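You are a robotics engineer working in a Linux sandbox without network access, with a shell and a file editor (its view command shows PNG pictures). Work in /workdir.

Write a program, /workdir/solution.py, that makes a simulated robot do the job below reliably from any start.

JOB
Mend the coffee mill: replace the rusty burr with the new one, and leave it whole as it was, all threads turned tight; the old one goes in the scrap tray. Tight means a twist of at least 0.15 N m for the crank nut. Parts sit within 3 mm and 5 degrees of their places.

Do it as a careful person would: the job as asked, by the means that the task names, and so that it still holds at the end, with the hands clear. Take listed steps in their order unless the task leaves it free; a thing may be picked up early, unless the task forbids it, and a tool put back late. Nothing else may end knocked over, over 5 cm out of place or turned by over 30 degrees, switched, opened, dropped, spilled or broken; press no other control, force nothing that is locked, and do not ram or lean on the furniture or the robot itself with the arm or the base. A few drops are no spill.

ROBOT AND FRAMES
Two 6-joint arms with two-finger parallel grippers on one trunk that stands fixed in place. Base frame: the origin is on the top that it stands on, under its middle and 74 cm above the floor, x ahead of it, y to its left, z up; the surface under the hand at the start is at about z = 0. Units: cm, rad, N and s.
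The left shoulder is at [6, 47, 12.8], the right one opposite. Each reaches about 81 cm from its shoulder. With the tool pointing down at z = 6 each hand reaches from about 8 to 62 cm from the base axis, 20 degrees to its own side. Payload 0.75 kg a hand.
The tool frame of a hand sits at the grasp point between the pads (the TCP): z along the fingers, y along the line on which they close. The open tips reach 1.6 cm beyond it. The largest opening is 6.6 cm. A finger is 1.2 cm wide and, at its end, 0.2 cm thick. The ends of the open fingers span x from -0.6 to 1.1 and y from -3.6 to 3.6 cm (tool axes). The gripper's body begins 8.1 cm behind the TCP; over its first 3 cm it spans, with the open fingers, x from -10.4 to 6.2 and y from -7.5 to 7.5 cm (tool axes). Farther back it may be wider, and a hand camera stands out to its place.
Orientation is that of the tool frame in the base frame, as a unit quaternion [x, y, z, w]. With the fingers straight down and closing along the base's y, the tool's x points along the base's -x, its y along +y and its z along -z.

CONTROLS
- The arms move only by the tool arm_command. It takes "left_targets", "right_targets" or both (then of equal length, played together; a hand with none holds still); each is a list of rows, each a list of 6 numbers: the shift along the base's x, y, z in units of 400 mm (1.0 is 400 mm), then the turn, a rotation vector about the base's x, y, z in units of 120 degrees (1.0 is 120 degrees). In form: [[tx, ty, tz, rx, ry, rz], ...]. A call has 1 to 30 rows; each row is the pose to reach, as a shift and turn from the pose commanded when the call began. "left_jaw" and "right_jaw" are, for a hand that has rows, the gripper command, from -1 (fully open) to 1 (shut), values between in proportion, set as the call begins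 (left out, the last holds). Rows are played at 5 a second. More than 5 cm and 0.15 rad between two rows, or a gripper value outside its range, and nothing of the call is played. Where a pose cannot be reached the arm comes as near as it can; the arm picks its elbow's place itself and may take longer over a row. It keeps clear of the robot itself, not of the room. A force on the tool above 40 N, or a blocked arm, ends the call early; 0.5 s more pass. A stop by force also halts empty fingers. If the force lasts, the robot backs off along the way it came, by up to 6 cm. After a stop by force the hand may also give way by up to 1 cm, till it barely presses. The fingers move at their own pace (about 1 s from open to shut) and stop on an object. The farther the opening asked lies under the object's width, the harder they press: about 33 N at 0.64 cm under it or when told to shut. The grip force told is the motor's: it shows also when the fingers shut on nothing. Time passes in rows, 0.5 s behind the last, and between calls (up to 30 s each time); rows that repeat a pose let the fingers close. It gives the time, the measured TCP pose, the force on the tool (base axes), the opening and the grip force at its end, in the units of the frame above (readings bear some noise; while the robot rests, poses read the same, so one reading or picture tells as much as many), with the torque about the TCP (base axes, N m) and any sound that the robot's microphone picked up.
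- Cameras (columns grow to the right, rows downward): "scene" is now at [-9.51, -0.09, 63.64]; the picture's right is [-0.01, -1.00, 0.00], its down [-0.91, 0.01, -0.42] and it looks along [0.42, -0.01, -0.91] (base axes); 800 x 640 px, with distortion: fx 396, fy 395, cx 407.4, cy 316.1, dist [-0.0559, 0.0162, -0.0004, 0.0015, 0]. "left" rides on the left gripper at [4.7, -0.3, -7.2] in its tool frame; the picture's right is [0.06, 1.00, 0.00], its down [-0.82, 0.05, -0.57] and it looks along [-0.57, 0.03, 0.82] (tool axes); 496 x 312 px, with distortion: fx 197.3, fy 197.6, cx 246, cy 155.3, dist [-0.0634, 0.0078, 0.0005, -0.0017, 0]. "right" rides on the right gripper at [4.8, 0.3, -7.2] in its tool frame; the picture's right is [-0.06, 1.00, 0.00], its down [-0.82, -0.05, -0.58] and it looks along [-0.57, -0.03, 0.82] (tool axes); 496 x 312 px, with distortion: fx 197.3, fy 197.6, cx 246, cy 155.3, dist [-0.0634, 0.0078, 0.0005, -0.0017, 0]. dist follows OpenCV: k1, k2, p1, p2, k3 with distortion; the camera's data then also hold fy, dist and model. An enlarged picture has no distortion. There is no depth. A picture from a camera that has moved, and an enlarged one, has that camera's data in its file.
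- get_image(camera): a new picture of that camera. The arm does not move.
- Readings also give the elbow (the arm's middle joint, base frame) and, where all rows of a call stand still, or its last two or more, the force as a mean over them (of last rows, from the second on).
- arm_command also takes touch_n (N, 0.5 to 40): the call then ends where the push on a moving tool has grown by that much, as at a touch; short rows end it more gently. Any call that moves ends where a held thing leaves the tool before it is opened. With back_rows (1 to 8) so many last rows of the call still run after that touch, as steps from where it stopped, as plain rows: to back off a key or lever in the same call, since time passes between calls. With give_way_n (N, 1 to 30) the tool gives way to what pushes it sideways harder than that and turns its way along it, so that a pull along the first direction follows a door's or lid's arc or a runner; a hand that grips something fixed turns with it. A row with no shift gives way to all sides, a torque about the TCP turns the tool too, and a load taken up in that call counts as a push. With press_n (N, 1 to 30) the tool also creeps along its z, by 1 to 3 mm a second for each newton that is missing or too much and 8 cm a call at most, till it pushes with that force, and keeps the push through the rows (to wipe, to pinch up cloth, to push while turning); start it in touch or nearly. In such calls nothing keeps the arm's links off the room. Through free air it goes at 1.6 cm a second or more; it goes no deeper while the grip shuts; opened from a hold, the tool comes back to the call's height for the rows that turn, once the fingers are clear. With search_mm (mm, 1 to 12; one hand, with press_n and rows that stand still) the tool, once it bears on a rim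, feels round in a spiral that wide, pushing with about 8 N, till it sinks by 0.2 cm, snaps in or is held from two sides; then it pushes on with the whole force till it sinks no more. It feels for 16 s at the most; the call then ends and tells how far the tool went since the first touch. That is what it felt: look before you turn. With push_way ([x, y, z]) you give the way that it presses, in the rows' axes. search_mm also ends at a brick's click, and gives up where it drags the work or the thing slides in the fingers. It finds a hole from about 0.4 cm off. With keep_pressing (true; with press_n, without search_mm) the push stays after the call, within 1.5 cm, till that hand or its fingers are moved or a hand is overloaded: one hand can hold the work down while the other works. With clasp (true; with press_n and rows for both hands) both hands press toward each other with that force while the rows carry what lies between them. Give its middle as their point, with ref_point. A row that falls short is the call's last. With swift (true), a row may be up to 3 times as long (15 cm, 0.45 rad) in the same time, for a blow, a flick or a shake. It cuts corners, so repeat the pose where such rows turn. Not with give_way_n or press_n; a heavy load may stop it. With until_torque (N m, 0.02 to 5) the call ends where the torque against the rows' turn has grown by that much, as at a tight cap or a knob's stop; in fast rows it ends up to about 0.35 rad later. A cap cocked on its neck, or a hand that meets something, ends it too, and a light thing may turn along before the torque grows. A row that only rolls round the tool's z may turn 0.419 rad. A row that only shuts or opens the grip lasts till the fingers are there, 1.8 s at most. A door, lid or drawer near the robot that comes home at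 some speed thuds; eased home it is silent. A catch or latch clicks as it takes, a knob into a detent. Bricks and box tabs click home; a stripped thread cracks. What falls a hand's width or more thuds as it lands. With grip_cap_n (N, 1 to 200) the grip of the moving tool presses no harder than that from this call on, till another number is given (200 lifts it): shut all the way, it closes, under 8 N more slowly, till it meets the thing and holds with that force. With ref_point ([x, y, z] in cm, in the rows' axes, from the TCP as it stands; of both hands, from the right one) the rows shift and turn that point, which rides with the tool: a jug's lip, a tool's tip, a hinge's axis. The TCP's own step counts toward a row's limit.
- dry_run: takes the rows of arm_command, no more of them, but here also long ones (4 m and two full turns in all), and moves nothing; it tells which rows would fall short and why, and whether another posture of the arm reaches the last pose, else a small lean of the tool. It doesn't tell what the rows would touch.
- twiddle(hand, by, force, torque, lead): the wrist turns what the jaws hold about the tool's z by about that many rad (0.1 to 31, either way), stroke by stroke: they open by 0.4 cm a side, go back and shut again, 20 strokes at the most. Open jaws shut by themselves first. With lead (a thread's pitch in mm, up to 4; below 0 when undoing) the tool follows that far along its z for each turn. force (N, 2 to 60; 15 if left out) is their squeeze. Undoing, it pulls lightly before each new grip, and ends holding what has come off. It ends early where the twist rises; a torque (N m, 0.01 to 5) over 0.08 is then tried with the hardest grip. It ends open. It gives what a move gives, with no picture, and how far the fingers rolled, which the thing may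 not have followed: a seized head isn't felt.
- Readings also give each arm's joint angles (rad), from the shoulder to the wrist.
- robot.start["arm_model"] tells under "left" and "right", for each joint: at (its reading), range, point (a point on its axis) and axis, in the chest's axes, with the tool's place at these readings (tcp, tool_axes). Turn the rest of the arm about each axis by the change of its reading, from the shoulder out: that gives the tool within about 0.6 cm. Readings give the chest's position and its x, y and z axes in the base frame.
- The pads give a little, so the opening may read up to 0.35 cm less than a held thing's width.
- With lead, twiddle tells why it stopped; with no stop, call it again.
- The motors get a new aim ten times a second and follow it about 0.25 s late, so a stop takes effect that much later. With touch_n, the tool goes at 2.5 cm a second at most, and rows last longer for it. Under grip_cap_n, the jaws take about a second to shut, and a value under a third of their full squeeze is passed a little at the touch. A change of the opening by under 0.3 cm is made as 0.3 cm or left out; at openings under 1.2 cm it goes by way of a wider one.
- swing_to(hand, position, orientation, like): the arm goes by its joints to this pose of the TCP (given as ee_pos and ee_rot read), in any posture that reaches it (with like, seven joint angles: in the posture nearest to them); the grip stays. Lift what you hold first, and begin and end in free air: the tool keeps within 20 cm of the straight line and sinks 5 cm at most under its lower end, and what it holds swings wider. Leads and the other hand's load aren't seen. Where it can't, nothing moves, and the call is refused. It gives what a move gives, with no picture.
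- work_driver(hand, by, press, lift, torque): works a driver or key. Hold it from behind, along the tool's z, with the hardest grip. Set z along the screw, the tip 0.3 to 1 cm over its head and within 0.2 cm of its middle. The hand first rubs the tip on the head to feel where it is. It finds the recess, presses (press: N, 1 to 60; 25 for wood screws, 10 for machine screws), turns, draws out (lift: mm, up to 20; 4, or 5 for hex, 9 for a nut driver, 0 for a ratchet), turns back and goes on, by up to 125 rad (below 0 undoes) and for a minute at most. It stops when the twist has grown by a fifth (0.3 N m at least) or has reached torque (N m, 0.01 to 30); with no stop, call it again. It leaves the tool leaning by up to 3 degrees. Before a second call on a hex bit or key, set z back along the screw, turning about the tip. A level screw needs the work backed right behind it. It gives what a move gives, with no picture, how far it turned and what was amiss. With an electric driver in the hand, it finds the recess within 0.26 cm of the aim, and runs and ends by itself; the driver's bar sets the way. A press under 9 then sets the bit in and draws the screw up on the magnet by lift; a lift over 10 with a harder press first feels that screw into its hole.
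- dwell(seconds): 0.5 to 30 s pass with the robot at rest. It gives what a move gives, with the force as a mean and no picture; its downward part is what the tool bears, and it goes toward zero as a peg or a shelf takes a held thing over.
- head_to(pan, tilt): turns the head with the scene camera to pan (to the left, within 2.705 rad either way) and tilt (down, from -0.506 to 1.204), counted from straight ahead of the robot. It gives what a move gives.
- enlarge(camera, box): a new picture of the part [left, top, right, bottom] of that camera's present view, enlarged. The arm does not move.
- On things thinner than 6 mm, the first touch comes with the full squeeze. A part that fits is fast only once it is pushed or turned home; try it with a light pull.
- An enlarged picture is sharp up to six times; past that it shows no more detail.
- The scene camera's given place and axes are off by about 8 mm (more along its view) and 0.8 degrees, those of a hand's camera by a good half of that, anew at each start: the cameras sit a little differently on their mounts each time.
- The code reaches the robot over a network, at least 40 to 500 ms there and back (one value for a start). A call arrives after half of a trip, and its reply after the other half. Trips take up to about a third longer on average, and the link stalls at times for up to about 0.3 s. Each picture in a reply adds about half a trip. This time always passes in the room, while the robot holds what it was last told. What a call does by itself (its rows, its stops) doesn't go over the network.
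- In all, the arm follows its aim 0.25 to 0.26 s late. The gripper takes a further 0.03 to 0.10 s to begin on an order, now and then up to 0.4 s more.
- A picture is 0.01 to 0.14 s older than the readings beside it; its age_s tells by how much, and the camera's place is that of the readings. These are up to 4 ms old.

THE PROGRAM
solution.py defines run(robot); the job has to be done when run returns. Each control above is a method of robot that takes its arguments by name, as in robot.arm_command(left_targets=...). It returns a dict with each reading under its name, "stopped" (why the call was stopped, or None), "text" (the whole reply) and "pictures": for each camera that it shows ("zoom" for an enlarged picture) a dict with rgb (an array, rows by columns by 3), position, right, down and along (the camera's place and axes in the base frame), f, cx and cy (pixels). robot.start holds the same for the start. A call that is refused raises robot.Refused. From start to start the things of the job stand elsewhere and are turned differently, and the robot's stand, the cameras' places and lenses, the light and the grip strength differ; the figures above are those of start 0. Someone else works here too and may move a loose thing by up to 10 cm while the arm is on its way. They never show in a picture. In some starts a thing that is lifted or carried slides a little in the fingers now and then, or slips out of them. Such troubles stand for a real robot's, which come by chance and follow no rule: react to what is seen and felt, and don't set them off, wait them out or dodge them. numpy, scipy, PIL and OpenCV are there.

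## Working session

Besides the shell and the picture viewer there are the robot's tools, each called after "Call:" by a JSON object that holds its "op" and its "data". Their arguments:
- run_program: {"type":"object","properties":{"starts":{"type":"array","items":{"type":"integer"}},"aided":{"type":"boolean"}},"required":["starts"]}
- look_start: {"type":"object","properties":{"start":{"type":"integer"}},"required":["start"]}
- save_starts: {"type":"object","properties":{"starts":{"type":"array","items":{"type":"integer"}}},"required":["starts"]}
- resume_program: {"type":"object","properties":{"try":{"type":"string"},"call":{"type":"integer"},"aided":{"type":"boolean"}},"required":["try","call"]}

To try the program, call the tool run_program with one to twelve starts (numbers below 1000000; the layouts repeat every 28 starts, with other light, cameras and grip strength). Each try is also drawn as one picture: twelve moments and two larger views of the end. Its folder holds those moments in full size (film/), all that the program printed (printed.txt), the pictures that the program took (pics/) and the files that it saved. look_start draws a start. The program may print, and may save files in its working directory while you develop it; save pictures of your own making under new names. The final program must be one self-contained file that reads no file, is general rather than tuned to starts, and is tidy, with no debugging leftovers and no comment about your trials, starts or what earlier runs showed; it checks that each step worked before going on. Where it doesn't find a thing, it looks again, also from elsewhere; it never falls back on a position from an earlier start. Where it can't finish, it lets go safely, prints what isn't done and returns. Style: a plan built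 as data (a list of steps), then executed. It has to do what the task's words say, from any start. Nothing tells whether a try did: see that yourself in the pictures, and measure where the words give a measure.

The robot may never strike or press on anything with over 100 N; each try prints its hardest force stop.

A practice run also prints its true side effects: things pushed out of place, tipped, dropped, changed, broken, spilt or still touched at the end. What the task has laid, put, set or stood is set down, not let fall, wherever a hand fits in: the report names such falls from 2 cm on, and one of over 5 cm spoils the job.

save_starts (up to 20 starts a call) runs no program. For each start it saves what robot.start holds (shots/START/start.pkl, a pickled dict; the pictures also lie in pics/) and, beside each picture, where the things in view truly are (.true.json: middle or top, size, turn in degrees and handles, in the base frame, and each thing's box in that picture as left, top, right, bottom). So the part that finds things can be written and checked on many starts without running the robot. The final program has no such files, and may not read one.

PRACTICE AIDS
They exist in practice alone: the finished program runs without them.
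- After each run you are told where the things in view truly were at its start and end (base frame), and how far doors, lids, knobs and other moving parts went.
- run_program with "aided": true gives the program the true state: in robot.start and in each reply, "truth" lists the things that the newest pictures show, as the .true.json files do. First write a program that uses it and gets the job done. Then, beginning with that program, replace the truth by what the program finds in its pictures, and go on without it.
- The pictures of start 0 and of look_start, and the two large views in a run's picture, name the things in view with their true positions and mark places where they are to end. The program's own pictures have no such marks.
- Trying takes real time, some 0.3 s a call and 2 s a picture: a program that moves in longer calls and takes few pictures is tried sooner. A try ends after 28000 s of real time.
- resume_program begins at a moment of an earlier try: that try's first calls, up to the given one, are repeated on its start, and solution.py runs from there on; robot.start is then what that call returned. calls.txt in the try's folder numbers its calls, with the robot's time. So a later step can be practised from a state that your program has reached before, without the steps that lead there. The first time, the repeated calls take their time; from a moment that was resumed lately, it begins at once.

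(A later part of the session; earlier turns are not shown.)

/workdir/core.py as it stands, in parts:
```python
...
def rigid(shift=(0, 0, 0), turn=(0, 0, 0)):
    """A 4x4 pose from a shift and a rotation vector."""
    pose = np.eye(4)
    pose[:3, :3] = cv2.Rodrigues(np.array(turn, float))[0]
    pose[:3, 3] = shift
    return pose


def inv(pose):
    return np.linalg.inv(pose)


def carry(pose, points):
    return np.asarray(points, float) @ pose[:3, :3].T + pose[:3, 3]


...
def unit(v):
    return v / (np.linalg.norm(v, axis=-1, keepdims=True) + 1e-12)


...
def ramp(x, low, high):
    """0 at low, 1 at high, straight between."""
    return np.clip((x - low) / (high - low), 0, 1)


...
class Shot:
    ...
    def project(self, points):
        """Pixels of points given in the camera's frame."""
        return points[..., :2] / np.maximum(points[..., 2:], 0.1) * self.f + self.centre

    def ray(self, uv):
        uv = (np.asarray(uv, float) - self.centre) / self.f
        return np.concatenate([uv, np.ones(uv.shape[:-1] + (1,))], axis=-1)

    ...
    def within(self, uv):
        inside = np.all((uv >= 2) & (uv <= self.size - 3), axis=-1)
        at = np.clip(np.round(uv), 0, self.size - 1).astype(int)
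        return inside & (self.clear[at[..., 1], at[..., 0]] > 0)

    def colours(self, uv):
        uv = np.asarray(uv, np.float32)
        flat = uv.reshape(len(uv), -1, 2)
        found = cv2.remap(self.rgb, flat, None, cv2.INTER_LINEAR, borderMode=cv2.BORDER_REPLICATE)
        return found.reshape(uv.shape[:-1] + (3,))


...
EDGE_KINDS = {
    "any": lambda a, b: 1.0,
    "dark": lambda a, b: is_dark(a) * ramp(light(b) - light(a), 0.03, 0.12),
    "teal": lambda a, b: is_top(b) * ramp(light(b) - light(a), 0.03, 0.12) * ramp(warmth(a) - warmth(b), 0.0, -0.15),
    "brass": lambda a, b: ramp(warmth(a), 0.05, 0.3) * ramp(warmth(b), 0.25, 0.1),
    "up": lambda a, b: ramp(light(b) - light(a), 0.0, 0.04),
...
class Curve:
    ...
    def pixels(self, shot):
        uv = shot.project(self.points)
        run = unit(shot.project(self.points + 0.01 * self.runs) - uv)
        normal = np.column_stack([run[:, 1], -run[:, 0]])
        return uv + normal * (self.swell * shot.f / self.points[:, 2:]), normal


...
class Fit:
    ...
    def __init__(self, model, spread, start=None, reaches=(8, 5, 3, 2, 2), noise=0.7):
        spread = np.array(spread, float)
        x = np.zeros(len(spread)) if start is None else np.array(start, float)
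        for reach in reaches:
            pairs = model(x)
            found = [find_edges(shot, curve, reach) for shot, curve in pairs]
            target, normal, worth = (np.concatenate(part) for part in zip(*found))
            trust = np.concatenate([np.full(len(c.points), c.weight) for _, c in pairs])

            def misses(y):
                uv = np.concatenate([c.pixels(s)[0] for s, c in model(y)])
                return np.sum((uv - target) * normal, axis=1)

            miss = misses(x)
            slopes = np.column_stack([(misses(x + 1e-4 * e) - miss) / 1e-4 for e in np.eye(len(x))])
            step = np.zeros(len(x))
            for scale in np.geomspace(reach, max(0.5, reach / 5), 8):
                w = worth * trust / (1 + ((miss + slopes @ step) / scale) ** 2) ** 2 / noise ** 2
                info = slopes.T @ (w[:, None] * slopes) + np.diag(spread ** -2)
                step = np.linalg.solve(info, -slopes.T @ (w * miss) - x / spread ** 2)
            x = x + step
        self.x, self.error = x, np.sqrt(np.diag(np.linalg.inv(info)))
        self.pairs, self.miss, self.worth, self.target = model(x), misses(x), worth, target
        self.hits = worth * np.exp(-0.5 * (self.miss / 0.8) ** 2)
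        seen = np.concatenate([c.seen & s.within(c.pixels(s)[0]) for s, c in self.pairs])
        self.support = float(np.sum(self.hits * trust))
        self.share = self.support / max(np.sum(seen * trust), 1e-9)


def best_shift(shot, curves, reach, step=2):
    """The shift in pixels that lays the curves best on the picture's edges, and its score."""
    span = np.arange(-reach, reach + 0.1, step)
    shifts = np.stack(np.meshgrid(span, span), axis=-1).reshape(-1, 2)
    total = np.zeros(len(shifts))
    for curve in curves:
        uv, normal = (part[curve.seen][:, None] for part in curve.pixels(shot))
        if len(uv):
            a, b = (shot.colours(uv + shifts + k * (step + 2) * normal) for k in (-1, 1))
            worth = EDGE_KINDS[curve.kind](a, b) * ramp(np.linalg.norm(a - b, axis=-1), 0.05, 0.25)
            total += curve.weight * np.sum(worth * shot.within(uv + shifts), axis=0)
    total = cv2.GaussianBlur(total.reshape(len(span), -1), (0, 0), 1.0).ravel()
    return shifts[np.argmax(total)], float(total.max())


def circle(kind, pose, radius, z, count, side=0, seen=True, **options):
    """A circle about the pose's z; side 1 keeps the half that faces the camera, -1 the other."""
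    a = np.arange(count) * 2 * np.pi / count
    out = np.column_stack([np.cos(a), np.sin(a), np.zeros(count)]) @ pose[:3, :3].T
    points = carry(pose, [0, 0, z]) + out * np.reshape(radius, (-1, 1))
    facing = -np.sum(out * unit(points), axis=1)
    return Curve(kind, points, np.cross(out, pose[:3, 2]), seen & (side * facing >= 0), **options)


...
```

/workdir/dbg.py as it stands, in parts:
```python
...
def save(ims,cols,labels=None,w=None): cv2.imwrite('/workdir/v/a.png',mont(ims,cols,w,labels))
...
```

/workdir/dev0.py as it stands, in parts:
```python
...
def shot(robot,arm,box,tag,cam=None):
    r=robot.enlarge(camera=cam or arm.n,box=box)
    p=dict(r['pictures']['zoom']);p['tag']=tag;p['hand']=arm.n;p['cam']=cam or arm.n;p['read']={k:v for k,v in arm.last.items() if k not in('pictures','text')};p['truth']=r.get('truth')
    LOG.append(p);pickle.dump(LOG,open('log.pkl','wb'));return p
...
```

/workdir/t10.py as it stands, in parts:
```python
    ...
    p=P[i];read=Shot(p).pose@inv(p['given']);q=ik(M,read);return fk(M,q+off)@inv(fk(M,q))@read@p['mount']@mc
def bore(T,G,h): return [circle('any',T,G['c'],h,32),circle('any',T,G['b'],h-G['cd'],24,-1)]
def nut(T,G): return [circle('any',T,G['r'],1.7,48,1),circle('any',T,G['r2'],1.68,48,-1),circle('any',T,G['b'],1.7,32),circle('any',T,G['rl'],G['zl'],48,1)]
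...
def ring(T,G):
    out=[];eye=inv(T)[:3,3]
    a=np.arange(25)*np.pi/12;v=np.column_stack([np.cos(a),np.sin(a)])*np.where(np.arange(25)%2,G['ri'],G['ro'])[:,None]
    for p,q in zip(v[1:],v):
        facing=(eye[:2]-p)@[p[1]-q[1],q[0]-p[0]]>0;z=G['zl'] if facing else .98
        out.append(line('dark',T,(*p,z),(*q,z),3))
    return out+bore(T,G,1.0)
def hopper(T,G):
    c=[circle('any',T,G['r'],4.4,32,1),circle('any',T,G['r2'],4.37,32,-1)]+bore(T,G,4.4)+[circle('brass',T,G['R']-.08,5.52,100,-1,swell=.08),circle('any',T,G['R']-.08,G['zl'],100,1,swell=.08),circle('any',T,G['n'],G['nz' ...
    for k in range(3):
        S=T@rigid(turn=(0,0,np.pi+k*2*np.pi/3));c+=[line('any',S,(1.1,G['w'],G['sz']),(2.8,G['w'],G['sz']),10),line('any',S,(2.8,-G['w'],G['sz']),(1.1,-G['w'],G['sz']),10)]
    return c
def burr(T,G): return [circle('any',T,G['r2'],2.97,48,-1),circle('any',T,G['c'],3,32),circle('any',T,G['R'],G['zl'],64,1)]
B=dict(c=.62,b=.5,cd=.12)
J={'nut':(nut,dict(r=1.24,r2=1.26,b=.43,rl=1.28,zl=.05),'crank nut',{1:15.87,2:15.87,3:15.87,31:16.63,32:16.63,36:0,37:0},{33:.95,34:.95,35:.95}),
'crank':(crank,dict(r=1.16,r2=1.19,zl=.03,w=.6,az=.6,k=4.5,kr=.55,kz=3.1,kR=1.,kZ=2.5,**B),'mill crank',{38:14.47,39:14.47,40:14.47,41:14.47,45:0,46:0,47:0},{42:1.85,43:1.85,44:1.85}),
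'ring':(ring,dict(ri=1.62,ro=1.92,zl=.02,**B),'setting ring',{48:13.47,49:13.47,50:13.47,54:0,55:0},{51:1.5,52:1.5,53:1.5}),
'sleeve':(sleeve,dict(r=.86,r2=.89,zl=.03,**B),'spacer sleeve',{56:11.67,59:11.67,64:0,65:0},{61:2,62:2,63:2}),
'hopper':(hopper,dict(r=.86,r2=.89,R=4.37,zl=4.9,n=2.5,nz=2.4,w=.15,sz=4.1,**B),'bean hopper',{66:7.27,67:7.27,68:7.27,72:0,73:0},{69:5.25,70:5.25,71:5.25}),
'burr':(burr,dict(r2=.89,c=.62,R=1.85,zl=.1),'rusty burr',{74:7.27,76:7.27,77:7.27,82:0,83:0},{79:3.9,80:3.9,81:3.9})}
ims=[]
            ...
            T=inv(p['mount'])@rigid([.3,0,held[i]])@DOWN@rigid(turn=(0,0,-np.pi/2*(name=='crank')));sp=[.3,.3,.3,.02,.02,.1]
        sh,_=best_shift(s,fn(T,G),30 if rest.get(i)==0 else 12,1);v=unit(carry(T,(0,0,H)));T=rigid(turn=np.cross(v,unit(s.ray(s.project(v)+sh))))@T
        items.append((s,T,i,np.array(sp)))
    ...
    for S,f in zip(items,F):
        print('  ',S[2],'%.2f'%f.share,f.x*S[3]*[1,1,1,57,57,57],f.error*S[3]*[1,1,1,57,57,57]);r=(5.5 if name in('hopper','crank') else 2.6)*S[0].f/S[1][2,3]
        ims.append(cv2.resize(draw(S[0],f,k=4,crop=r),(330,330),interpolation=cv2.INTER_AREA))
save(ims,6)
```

View /workdir/v/a.png

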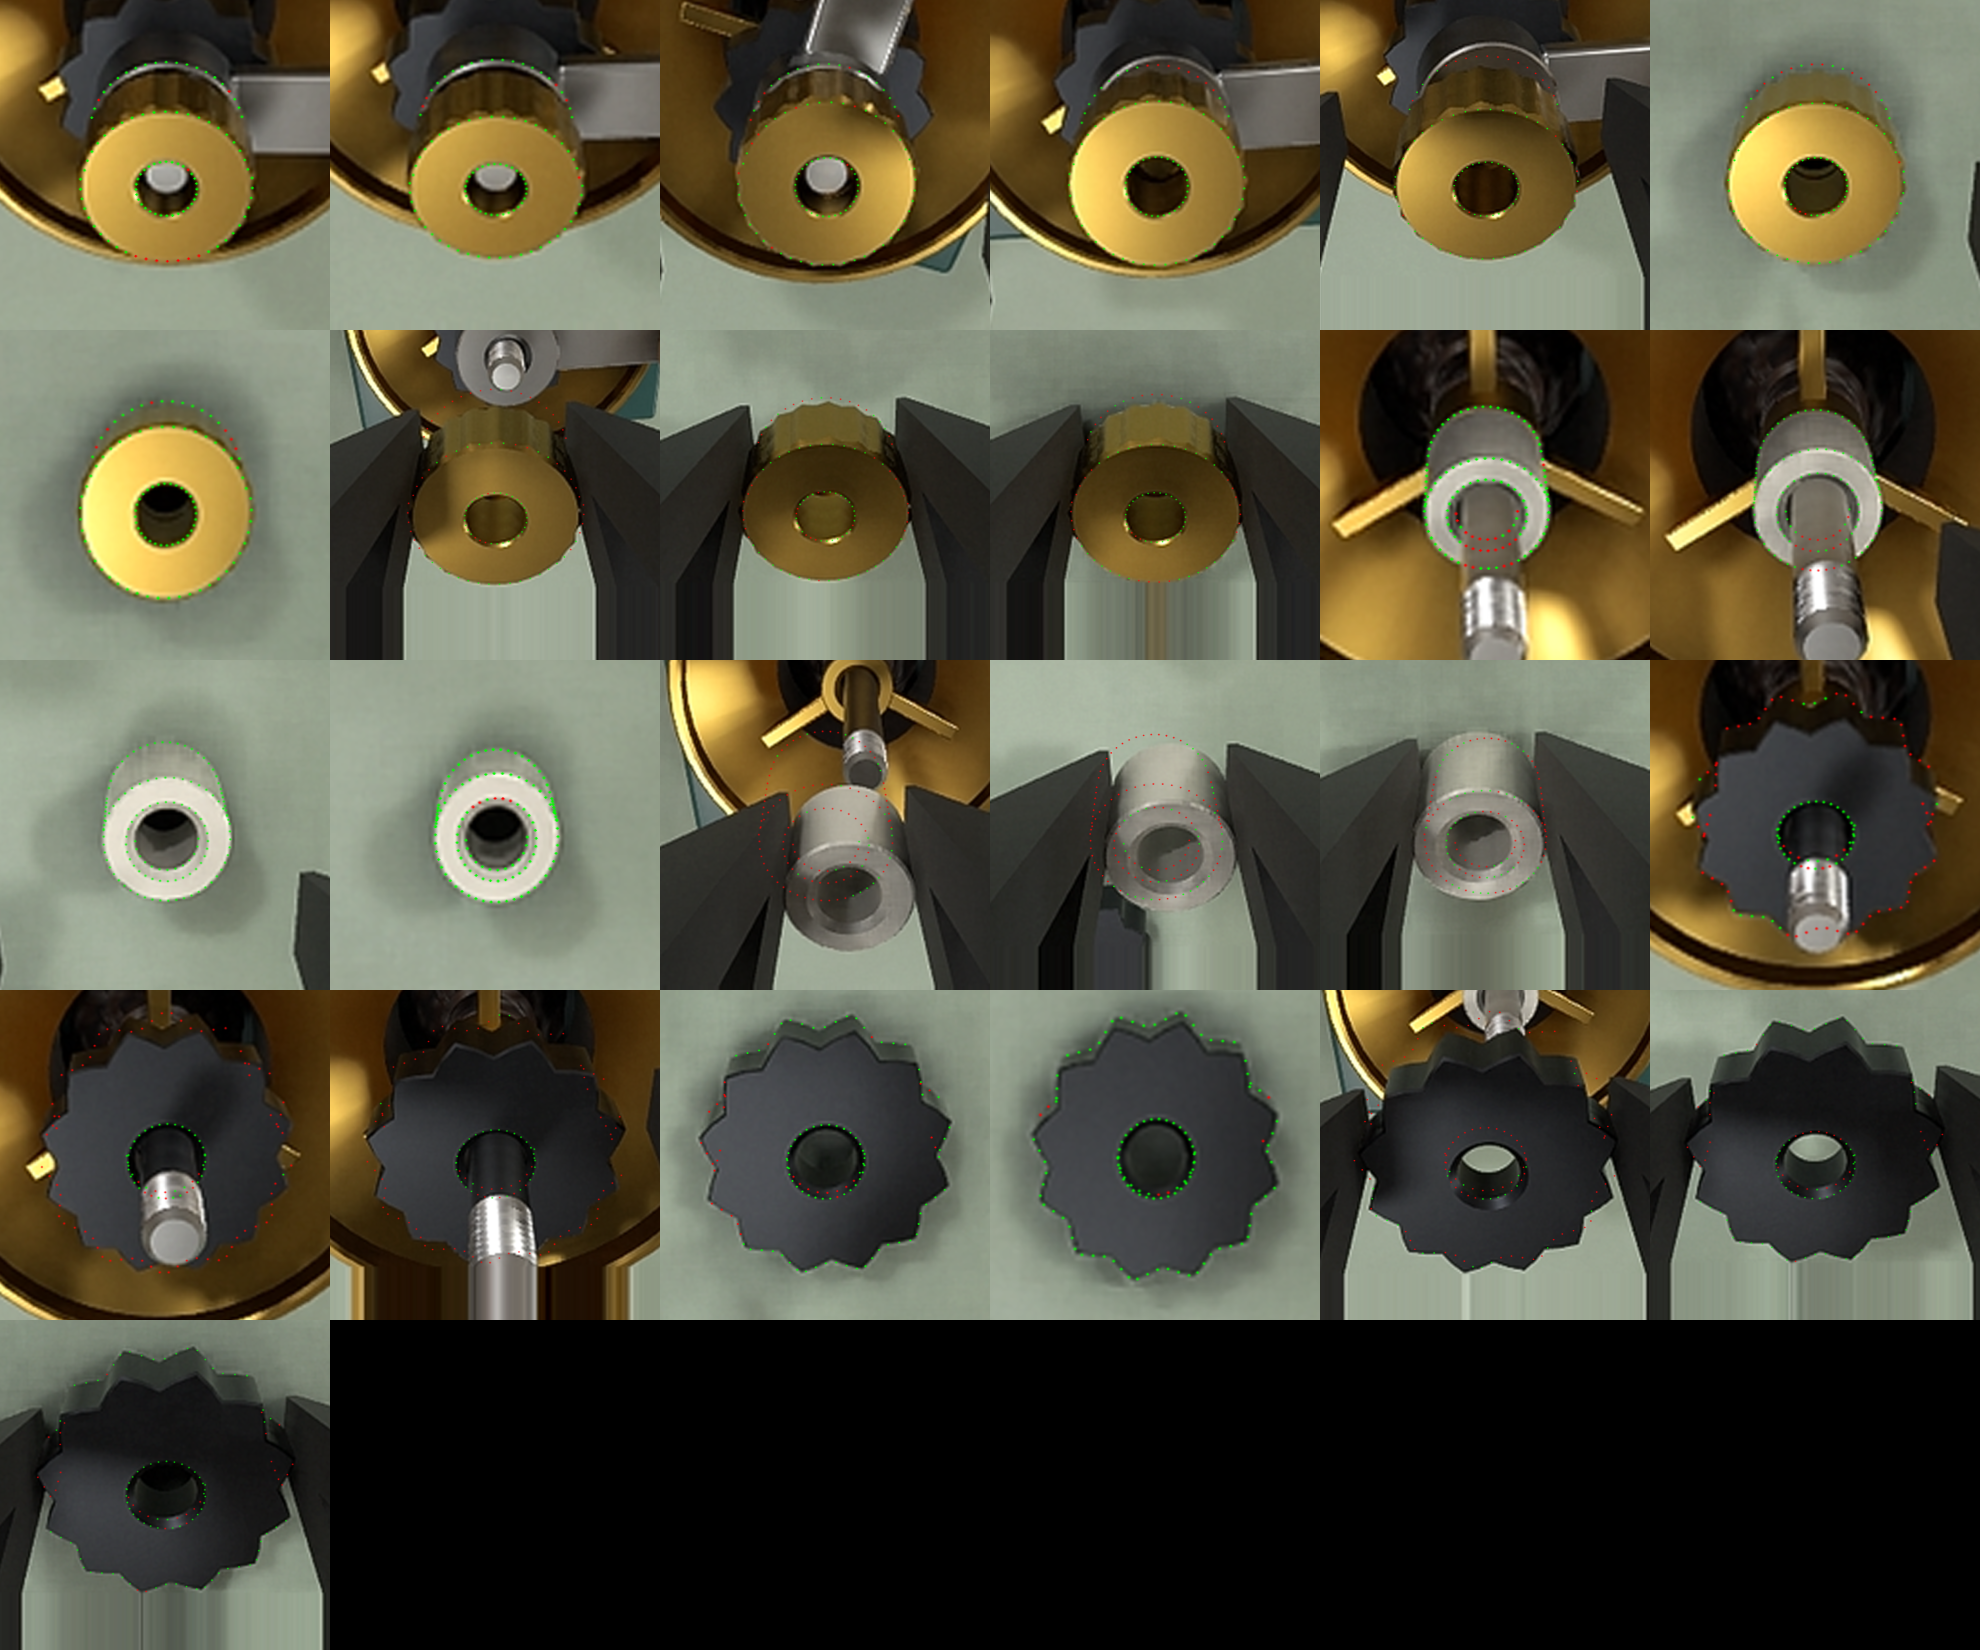

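```bash
cd /workdir && python - <<'E'
s=open('core.py').read()
a=s.index('def best_shift');b=s.index('def circle')
s=s[:a]+'''def grid(*spans):
    """Every combination of steps along the axes; each span is (reach, step)."""
    axes = [np.arange(-round(reach / step), round(reach / step) + 1) * step for reach, step in spans]
    return np.stack(np.meshgrid(*axes, indexing="ij"), axis=-1).reshape(-1, len(spans))


def shift_scores(shot, curves, shifts, width=1.5):
    """For each shift in the camera's frame, the share of the curves that it lays on edges."""
    total, count = np.zeros(len(shifts)), 1e-9
    for curve in curves:
        if curve.seen.any():
            uv, normal = curve.pixels(shot)
            swell = (uv - shot.project(curve.points))[curve.seen, None]
            uv = shot.project(curve.points[curve.seen, None] + shifts) + swell
            across = width * normal[curve.seen, None]
            a, b, c, d = (shot.colours(uv + k) for k in (-across, across, across[..., ::-1] * (1, -1), across[..., ::-1] * (-1, 1)))
            step = np.linalg.norm(a - b, axis=-1) - np.linalg.norm(c - d, axis=-1)
            total += curve.weight * np.sum(EDGE_KINDS[curve.kind](a, b) * np.sqrt(ramp(step, 0.02, 0.25)) * shot.within(uv), axis=0)
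            count += curve.weight * len(uv)
    return total / count


'''+s[b:]
s=s.replace('''        self.hits = worth * np.exp(-0.5 * (self.miss / 0.8) ** 2)
        seen = np.concatenate([c.seen & s.within(c.pixels(s)[0]) for s, c in self.pairs])
''','''        seen = np.concatenate([c.seen & s.within(c.pixels(s)[0]) for s, c in self.pairs])
        self.hits = seen * worth * np.exp(-0.5 * (self.miss / 0.8) ** 2)
''').replace("self.x, self.error = x, np.sqrt(np.diag(np.linalg.inv(info)))","self.x, self.info, self.error = x, info, np.sqrt(np.diag(np.linalg.inv(info)))")
open('core.py','w').write(s)
s=open('t10.py').read()
s=s.replace("{33:.95,34:.95,35:.95}","{33:1.77,34:1.77,35:1.77}").replace("a=np.arange(25)*np.pi/12;","a=np.arange(1,26)*np.pi/12;").replace("c=.62,b=.5,cd=.12","c=.574,b=.45,cd=.12").replace("ri=1.62,ro=1.92","ri=1.645,ro=1.9")
s=s.replace("sh,_=best_shift(s,fn(T,G),30 if rest.get(i)==0 else 12,1);v=unit(carry(T,(0,0,H)));T=rigid(turn=np.cross(v,unit(s.ray(s.project(v)+sh))))@T",
"g=grid((.6,.04),(.6,.04),(0,1)) if i in rest else grid((.5,.04),(.5,.04),(.3,.1));sc=shift_scores(s,fn(T,G),g@T[:3,:3].T);T=T@rigid(g[sc.argmax()]);print(i,g[sc.argmax()],round(sc.max(),2),end=' ')")
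s=s.replace("def bore(T,G,h): return [circle('any',T,G['c'],h,32),circle('any',T,G['b'],h-G['cd'],24,-1)]","def bore(T,G,h): return [circle('any',T,G['c'],h,32),circle('any',T,G['b'],h-.12,24,weight=.5)]")
s=s.replace("crop=r),(330,330)","crop=r),(390,390)").replace("save(ims,6)","save(ims,5)").replace("k=4,crop","k=3,crop")
open('t10.py','w').write(s)
E
python t10.py crank hopper burr
```

```text
38 [ 0.08 -0.04  0.  ] 0.6 39 [0.04 0.04 0.  ] 0.54 40 [0.04 0.08 0.  ] 0.53 41 [0.04 0.04 0.  ] 0.46 45 [-0.04  0.    0.  ] 0.58 46 [-0.04  0.08  0.  ] 0.69 47 [-0.04 -0.04  0.  ] 0.81 42 [ 0.   -0.12  0.2 ] 0.44 43 [ 0.   -0.12  0.2 ] 0.46 44 [ 0.   -0.04  0.1 ] 0.46 crank
{'r': (1.177, 0.004), 'r2': (1.178, 0.003), 'zl': (-0.055, 0.021), 'w': (0.629, 0.004), 'az': (0.605, 0.045), 'k': (4.599, 0.021), 'kr': (0.699, 0.008), 'kz': (3.062, 0.037), 'kR': (1.104, 0.014), 'kZ': (2.32, 0.059), 'c': (0.555, 0.002), 'b': (0.436, 0.003), 'cd': (0.12, 0.1)} share 0.8 rms 0.36
   38 0.80 [-0.04  0.04  0.03 -4.38 -2.27 -1.12] [0.02 0.01 0.04 0.66 0.6  0.52]
   39 0.77 [-0.04  0.01  0.03 -2.28  0.07 -1.18] [0.01 0.02 0.04 0.57 0.75 0.3 ]
   40 0.75 [-0.03 -0.06  0.07 -3.04  0.49  0.4 ] [0.01 0.01 0.02 0.41 0.39 0.18]
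   41 0.70 [-0.04 -0.01  0.08 -2.01  0.26  0.06] [0.   0.01 0.02 0.32 0.44 0.22]
   45 0.78 [ 0.01  0.02 -0.03 -3.19  0.21  0.11] [0.   0.01 0.03 0.6  0.53 0.24]
   46 0.78 [ 0.02 -0.05 -0.04  3.08  0.34 -0.39] [0.01 0.01 0.04 0.58 0.43 0.18]
   47 0.83 [ 0.06  0.02  0.01 -3.03  0.55 -0.53] [0.01 0.01 0.03 0.65 0.39 0.35]
   42 0.84 [-0.01  0.05 -0.1  -1.88 -0.42 -1.28] [0.   0.01 0.02 0.3  0.43 0.23]
   43 0.87 [-0.01  0.04 -0.09 -1.67 -0.49 -1.3 ] [0.   0.01 0.02 0.32 0.44 0.22]
   44 0.84 [-0.02 -0.1   0.2   0.33 -0.46 -1.69] [0.   0.01 0.02 0.33 0.43 0.24]
66 [-0.04  0.    0.  ] 0.68 67 [-0.04  0.04  0.  ] 0.6 68 [-0.04  0.    0.  ] 0.42 72 [-0.04  0.    0.  ] 0.55 73 [-0.08  0.04  0.  ] 0.81 69 [0.4 0.  0.2] 0.43 70 [0.4 0.  0.2] 0.43 71 [0.48 0.   0.3 ] 0.24 hopper
{'r': (0.86, 0.004), 'r2': (0.87, 0.004), 'R': (4.374, 0.008), 'zl': (4.585, 0.041), 'n': (2.469, 0.028), 'nz': (2.408, 0.047), 'w': (0.18, 0.002), 'sz': (3.769, 0.011), 'c': (0.57, 0.002), 'b': (0.452, 0.003), 'cd': (0.12, 0.1)} share 0.77 rms 0.35
   66 0.77 [ 0.03  0.03  0.03 -0.09  0.    0.08] [0.01 0.01 0.03 0.25 0.23 0.18]
   67 0.70 [ 0.02  0.01  0.05 -0.05  0.06  0.56] [0.   0.   0.01 0.22 0.21 0.18]
   68 0.72 [ 0.04  0.02  0.03 -0.08 -0.15 -0.31] [0.   0.   0.01 0.2  0.17 0.15]
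   72 0.73 [ 0.02  0.   -0.06 -0.03  0.09 -0.42] [0.   0.   0.01 0.23 0.24 0.22]
   73 0.79 [ 0.06 -0.02 -0.05  0.05  0.01 -0.16] [0.01 0.   0.02 0.25 0.24 0.18]
   69 0.85 [ 0.01  0.01  0.01 -0.57 -0.46  0.05] [0.   0.   0.01 0.27 0.18 0.18]
   70 0.83 [ 0.01  0.01  0.01 -0.54 -0.46  0.1 ] [0.   0.   0.01 0.3  0.19 0.18]
   71 0.83 [-0.09  0.01  0.23 -0.38 -0.4  -0.76] [0.   0.   0.01 0.28 0.19 0.18]
74 [0.12 0.04 0.  ] 0.48 76 [-0.08  0.04  0.  ] 0.47 77 [0.04 0.   0.  ] 0.44 82 [ 0.   -0.04  0.  ] 0.57 83 [-0.08 -0.08  0.  ] 0.58 79 [0.28 0.08 0.1 ] 0.45 80 [ 0.48 -0.04 -0.1 ] 0.52 81 [0.4 0.  0.3] 0.47 burr
{'r2': (0.879, 0.005), 'c': (0.59, 0.004), 'R': (1.865, 0.008), 'zl': (-0.113, 0.041)} share 0.61 rms 0.56
   74 0.59 [-0.06 -0.01  0.   -0.01  0.09 -0.  ] [0.02 0.01 0.05 0.25 0.26 5.7 ]
   76 0.56 [ 0.14 -0.01  0.    0.    0.11 -0.01] [0.02 0.01 0.05 0.25 0.25 5.7 ]
   77 0.57 [ 0.05  0.03 -0.02  0.04  0.01 -0.  ] [0.02 0.01 0.04 0.22 0.23 5.7 ]
   82 0.66 [ 0.06  0.   -0.   -0.02  0.01  0.  ] [0.02 0.01 0.04 0.22 0.24 5.7 ]
   83 0.60 [ 0.13  0.05  0.   -0.01  0.03 -0.  ] [0.01 0.01 0.05 0.24 0.23 5.7 ]
   79 0.57 [ 0.05 -0.04 -0.1  -0.19 -0.19  0.  ] [0.03 0.01 0.05 0.3  0.5  5.7 ]
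   80 0.66 [-0.01  0.03 -0.02  0.31  1.18 -0.01] [0.03 0.01 0.04 0.3  0.41 5.69]
   81 0.64 [ 0.02 -0.   -0.06  0.62  1.25 -0.01] [0.03 0.01 0.04 0.32 0.45 5.69]
```

View /workdir/v/a.png

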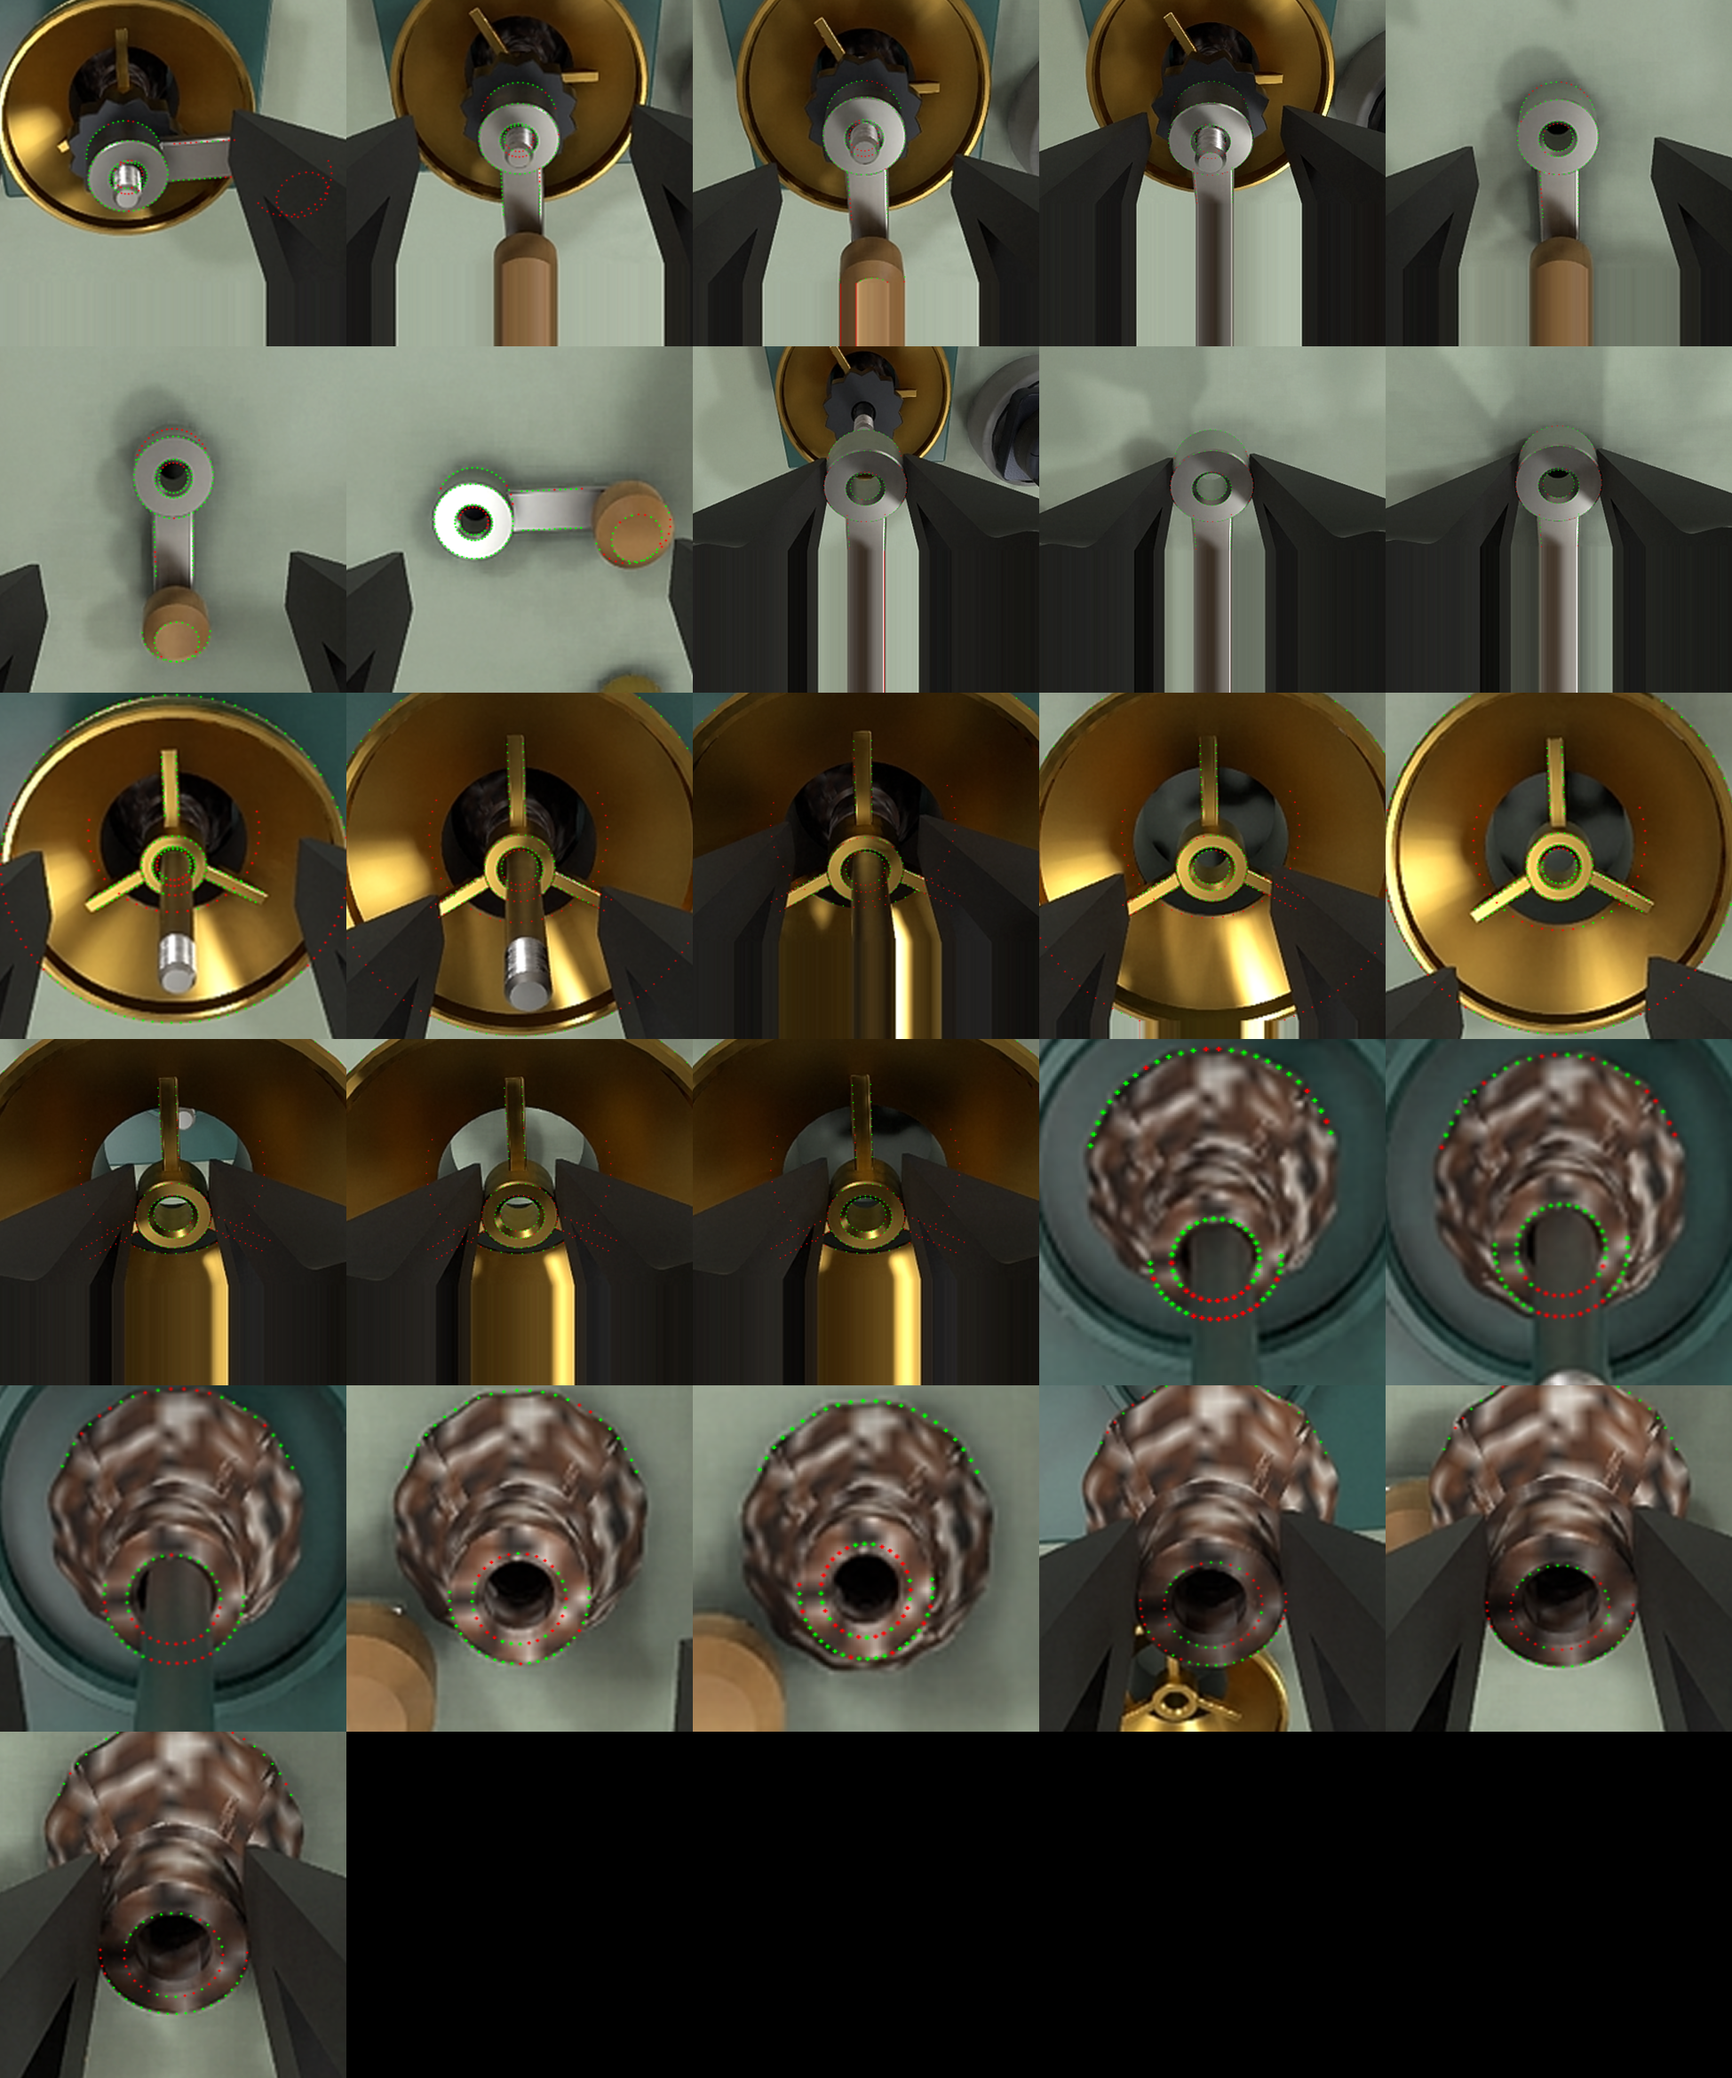

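```bash
cd /workdir && sed -i "s/print('  ',S\[2\],'%.2f'%f.share,f.x\*S\[3\]\*\[1,1,1,57,57,57\],f.error\*S\[3\]\*\[1,1,1,57,57,57\])/Q=P[S[2]]['mount']@nudged(S[1],f.x*S[3],(0,0,H));print('  ',S[2],'%.2f'%f.share,Q[:3,3],np.degrees(Q[:2,2]))/; s/;print(i,g\[sc.argmax()\],round(sc.max(),2),end=' ')//; s/n=2.5,nz=2.4/n=2.05,nz=2.4/; s/circle('any',T,G\['n'\],G\['nz'\],48,-1)/circle('any',T,G['n'],G['nz'],48)/; s/{56:11.67,59:11.67,/{56:11.67,59:11.67,60:11.67,/; s/77:7.27,82/77:7.27,78:7.27,82/" t10.py && python t10.py nut sleeve ring hopper burr
```

```text
nut
{'r': (1.204, 0.004), 'r2': (1.246, 0.004), 'b': (0.446, 0.002), 'rl': (1.209, 0.007), 'zl': (0.022, 0.029)} share 0.78 rms 0.43
   1 0.84 [-2.49 -0.49  8.8 ] [-2.22  0.23]
   2 0.88 [-3.56 -0.23  6.87] [-0.1  -0.04]
   3 0.79 [0.14 0.09 4.94] [-0.52  0.32]
   31 0.84 [ 0.2  -0.01  5.76] [-0.54  0.13]
   32 0.73 [0.1  0.18 1.54] [-0.53 -0.15]
   36 0.80 [-0.28  0.34  5.26] [ 0.17 -1.26]
   37 0.86 [-0.13  0.51 11.22] [ 0.2  -1.36]
   33 0.64 [-0.24  0.    1.6 ] [0.54 0.26]
   34 0.70 [-0.44  0.    1.79] [2.56 0.02]
   35 0.70 [-0.41 -0.01  1.71] [2.48 0.33]
sleeve
{'r': (0.912, 0.003), 'r2': (0.892, 0.003), 'zl': (-0.048, 0.019), 'c': (0.574, 0.002), 'b': (0.451, 0.003), 'cd': (0.12, 0.1)} share 0.85 rms 0.29
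   56 0.80 [-3.43  0.3   9.83] [-0.01 -0.34]
   59 0.84 [0.11 0.5  5.61] [ 0.02 -0.3 ]
   60 0.80 [0.04 0.28 1.74] [-0.11 -0.22]
   64 0.96 [0.22 0.32 6.07] [ 0.28 -0.09]
   65 0.94 [ 0.37  0.31 12.03] [ 0.02 -0.34]
   61 0.86 [-0.07  0.01  1.77] [ 0.55 -0.  ]
   62 0.85 [-0.06  0.01  1.74] [ 0.7  -0.01]
   63 0.79 [-0.12 -0.01  1.88] [-1.4   0.16]
ring
{'ri': (1.642, 0.006), 'ro': (1.904, 0.006), 'zl': (0.014, 0.016), 'c': (0.576, 0.002), 'b': (0.459, 0.003), 'cd': (0.12, 0.1)} share 0.64 rms 0.29
   48 0.39 [-3.42 -0.04  8.18] [ 0.26 -0.31]
   49 0.38 [0.16 0.46 5.45] [-0.27 -0.16]
   50 0.36 [0.03 0.32 1.32] [-0.   -0.09]
   54 0.76 [0.04 0.24 5.39] [ 0.28 -0.52]
   55 0.84 [ 0.33  0.23 11.41] [ 0.22 -0.7 ]
   51 0.75 [-0.04  0.01  1.32] [-0.43  0.15]
   52 0.82 [-0.04  0.01  1.32] [-0.47  0.15]
   53 0.82 [-0.04  0.01  1.32] [-0.41  0.16]
hopper
{'r': (0.861, 0.004), 'r2': (0.873, 0.004), 'R': (4.376, 0.008), 'zl': (4.597, 0.041), 'n': (2.039, 0.005), 'nz': (2.544, 0.02), 'w': (0.18, 0.002), 'sz': (3.77, 0.011), 'c': (0.571, 0.002), 'b': (0.452, 0.003), 'cd': (0.12, 0.1)} share 0.74 rms 0.38
   66 0.74 [-3.51 -0.04 14.54] [ 0.08 -0.23]
   67 0.70 [ 0.04 -0.06  9.14] [-0.1   0.82]
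   68 0.68 [-0.05  0.17  5.05] [-0.05  0.65]
   72 0.70 [-0.24  0.34  8.47] [ 0.03 -0.25]
   73 0.79 [-0.1   0.25 14.23] [ 0.   -0.53]
   69 0.79 [-0.15 -0.03  5.04] [0.5  0.58]
   70 0.75 [-0.15 -0.03  5.04] [0.49 0.54]
   71 0.75 [-0.1  -0.02  4.73] [0.16 0.43]
burr
{'r2': (0.886, 0.004), 'c': (0.565, 0.003), 'R': (1.854, 0.007), 'zl': (-0.087, 0.037)} share 0.67 rms 0.45
   74 0.66 [-3.75 -0.04 14.72] [-0.08  0.6 ]
   76 0.62 [-0.19  0.32 13.51] [-0.16 -0.49]
   77 0.64 [-0.13 -0.23  7.73] [ 0.07 -0.29]
   78 0.65 [ 0.03 -0.04  3.82] [-0.09 -0.4 ]
   82 0.72 [0.18 0.22 7.62] [ 0.15 -0.98]
   83 0.65 [ 0.49  0.34 13.41] [ 0.25 -1.11]
   79 0.67 [-0.02  0.03  3.9 ] [-0.66 -0.62]
   80 0.74 [-0.07  0.    3.92] [-0.18 -0.08]
   81 0.69 [-0.01  0.03  3.6 ] [-0.66 -0.61]
```

```bash
cd /workdir && grep -E "^(grip|turn|back|   nut|   TRUTH)" runs/016_start5/log.txt | cut -c1-200 | tail -28; echo; grep -E "^(grip|turn|   nut|   TRUTH)" runs/016_start0/log.txt | cut -c1-170 | tail -20; tail -12 runs/016_start5/calls.txt | cut -c1-250; ls runs/016_start5 | grep -v pkl
```

```text
   TRUTH 18 crank nut [19.5, 0.0, 17.4] [2.6, 2.6, 1.7] yaw 102.0 tilt 0 [16.5, 18.2]
back r t=147.6 p=[19.53  0.07 18.74] err=[ 0.03  0.07  0.24  0.23 -0.08  0.26] F=[ 3.5 11.   4.5] Tz=0.03 o=4.03 g=0.1 
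   nut [19.5, 0.0, 17.4] 102.0 0 crank 90.0
grip r t=157.8 p=[19.78 -0.17 18.69] err=[ 0.28 -0.17  0.09 -0.01 -0.27 -0.34] F=[ 5.2 13.1  8.2] Tz=-0.07 o=2.44 g=17.5 
turn r t=161.4 p=[19.57  0.04 18.83] err=[   0.07    0.04    0.23    0.13    0.19 -120.28] F=[1.5 6.3 2.9] Tz=-0.03 o=2.35 g=17.4 
   TRUTH 20 crank nut [19.5, 0.0, 17.4] [2.6, 2.6, 1.7] yaw -33.0 tilt 0 [16.6, 18.3]
back r t=165.9 p=[19.54 -0.   18.71] err=[ 0.04 -0.    0.11  0.06 -0.02  0.55] F=[1.6 7.5 1.6] Tz=-0.01 o=4.03 g=0.0 
   nut [19.5, 0.0, 17.4] -33.0 0 crank 90.0
grip r t=176.1 p=[19.77  0.05 18.91] err=[ 0.27  0.05  0.31  0.33 -0.21 -0.07] F=[2.  3.  0.5] Tz=-0.02 o=2.41 g=18.2 
turn r t=179.8 p=[19.78  0.02 18.96] err=[   0.28    0.02    0.36    0.48    0.46 -120.1 ] F=[-1.1 -6.6 -4.8] Tz=0.0 o=2.35 g=19.2 
   TRUTH 22 crank nut [19.5, -0.1, 17.5] [2.6, 2.6, 1.7] yaw -166.0 tilt 1 [16.6, 18.4]
back r t=184.3 p=[19.59 -0.04 19.02] err=[ 0.09 -0.04  0.42  0.22  0.02  0.1 ] F=[1.  7.5 4.4] Tz=-0.01 o=4.03 g=0.1 
   nut [19.5, -0.1, 17.5] -166.0 0 crank 90.0
grip r t=192.7 p=[19.74 -0.1  18.62] err=[ 0.24 -0.1  -0.08 -0.17 -0.11 -0.08] F=[ 3.9 11.4  2.9] Tz=0.04 o=2.46 g=18.5 
turn r t=196.3 p=[19.68  0.02 18.72] err=[   0.18    0.02    0.02    0.1     0.22 -120.46] F=[1.7 5.8 0.6] Tz=0.01 o=2.35 g=19.3 
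   TRUTH 24 crank nut [19.5, -0.1, 17.6] [2.6, 2.6, 1.7] yaw 56.0 tilt 1 [16.7, 18.5]
back r t=200.8 p=[19.6  -0.07 18.77] err=[ 0.1  -0.07  0.07 -0.09 -0.02  0.18] F=[-1.5 -8.3 -5.3] Tz=0.05 o=4.03 g=0.1 
   nut [19.5, -0.1, 17.5] 56.0 0 crank 90.0
grip r t=211.2 p=[19.78 -0.01 18.87] err=[ 0.28 -0.01  0.17  0.33 -0.19 -0.29] F=[ 4.5 11.7  4.9] Tz=-0.05 o=2.35 g=19.9 
turn r t=214.0 p=[18.16 -0.12 19.4 ] err=[ -1.34  -0.12   0.7    1.27   0.74 113.88] F=[-1.2  5.7  5. ] Tz=-0.04 o=0.0 g=26.2 stopped in row 7 (right hand): the held thing left the tool; the commanded
   TRUTH 26 crank nut [19.5, -0.1, 17.5] [2.6, 2.6, 1.7] yaw -4.0 tilt 0 [16.6, 18.3]
back r t=217.9 p=[18.56  0.02 20.11] err=[ -0.94   0.02   1.41  -1.8    0.68 -30.93] F=[ -1.7 -10.   -6.3] Tz=0.18 o=4.0 g=0.5 
   nut [19.5, -1.8, 18.0] 4.0 6 crank 91.0
grip r t=241.3 p=[19.81 -1.29 20.54] err=[ 0.31 -0.29  1.34 -1.47  1.31 39.49] F=[-0.9 -4.1 -0.9] Tz=-0.02 o=0.0 g=10.2 
turn r t=245.0 p=[19.81 -1.22 20.32] err=[  0.31  -0.22   1.12  -4.67   1.03 -80.89] F=[ -5.6 -17.2  -7.3] Tz=0.01 o=0.0 g=10.3 
   TRUTH 28 crank nut [19.6, -0.2, 17.5] [2.6, 2.6, 1.7] yaw -51.0 tilt 0 [16.6, 18.3]
back r t=249.9 p=[19.5  -0.93 19.43] err=[ 0.    0.07  0.23 -2.16  2.11 40.22] F=[-2.1 -6.  -5.2] Tz=0.06 o=4.0 g=0.0 
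   nut [19.6, -0.2, 17.4] -103.0 0 crank 88.0

grip r t=143.3 p=[14.67 -5.   18.59] err=[ 0.17  0.   -0.01 -0.08 -0.05 -0.16] F=[2.  1.  0.3] Tz=0.02 o=2.46 g=17.2 
turn r t=147.0 p=[14.78 -5.04 18.65] err=[   0.28   -0.04    0.05    0.28   -0.21 -120.43] F=[ 2.6  2.8 -0.4] Tz=-0.06 o=2.33 g=17.0 
   TRUTH 20 crank nut [14.5, -5.0, 17.4] [2.6, 2.6, 1.7] yaw -33.0 tilt 0 [16.6, 18.3]
   nut [14.5, -5.0, 17.4] -33.0 0 crank 90.0
grip r t=155.8 p=[14.69 -5.08 18.54] err=[ 0.19 -0.08 -0.06 -0.15 -0.15 -0.06] F=[-0.5 -5.8 -2.2] Tz=0.03 o=2.46 g=18.0 
turn r t=159.4 p=[14.61 -5.01 18.6 ] err=[   0.11   -0.01    0.      0.13    0.05 -120.31] F=[1.6 3.2 0. ] Tz=-0.04 o=2.33 g=17.5 
   TRUTH 22 crank nut [14.5, -5.0, 17.5] [2.6, 2.6, 1.7] yaw -168.0 tilt 1 [16.6, 18.4]
   nut [14.5, -5.0, 17.5] -168.0 0 crank 90.0
grip r t=168.4 p=[14.64 -4.98 18.67] err=[ 0.14  0.02 -0.03  0.07 -0.02  0.01] F=[2.2 8.7 3. ] Tz=0.0 o=2.51 g=18.1 
turn r t=172.1 p=[14.72 -5.03 18.7 ] err=[   0.22   -0.03   -0.      0.23   -0.03 -120.2 ] F=[ 0.6 -2.7 -5.7] Tz=-0.02 o=2.51 g=18.3 
   TRUTH 24 crank nut [14.5, -5.0, 17.5] [2.6, 2.6, 1.7] yaw 74.0 tilt 1 [16.6, 18.4]
   nut [14.5, -5.0, 17.5] 74.0 0 crank 90.0
grip r t=181.1 p=[14.64 -4.99 18.75] err=[ 0.14  0.01  0.05  0.06 -0.02 -0.06] F=[ 0.2 -4.3  0.6] Tz=0.03 o=2.51 g=18.5 
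turn r t=184.7 p=[14.71 -5.04 18.74] err=[   0.21   -0.04    0.04    0.04   -0.07 -120.42] F=[2.3 3.5 1.2] Tz=-0.01 o=2.51 g=18.4 
   TRUTH 26 crank nut [14.5, -5.0, 17.5] [2.6, 2.6, 1.7] yaw -50.0 tilt 1 [16.6, 18.4]
   nut [14.5, -5.0, 17.5] -50.0 0 crank 90.0
grip r t=193.5 p=[14.65 -5.02 18.6 ] err=[ 0.15 -0.02 -0.1  -0.04 -0.37  0.  ] F=[2.5 4.8 1.3] Tz=0.05 o=2.33 g=18.6 
turn r t=197.2 p=[14.61 -5.04 18.66] err=[   0.11   -0.04   -0.04    0.11    0.03 -119.97] F=[-0.4 -4.1 -5. ] Tz=-0.05 o=2.33 g=18.3 
   TRUTH 28 crank nut [14.5, -5.0, 17.6] [2.6, 2.6, 1.7] yaw -169.0 tilt 1 [16.7, 18.5]
   nut [14.5, -5.0, 17.5] -169.0 0 crank 90.0
120 217.9 s arm_command
121 218.1 s enlarge
122 223.5 s arm_command
123 229.6 s arm_command
124 234.6 s arm_command
125 238.7 s arm_command
126 241.3 s arm_command
127 245.0 s arm_command
128 245.1 s enlarge
129 246.9 s arm_command
130 249.9 s arm_command
131 250.1 s enlarge
calls.txt
film
film.png
log.txt
pics
printed.txt
solution.py
```

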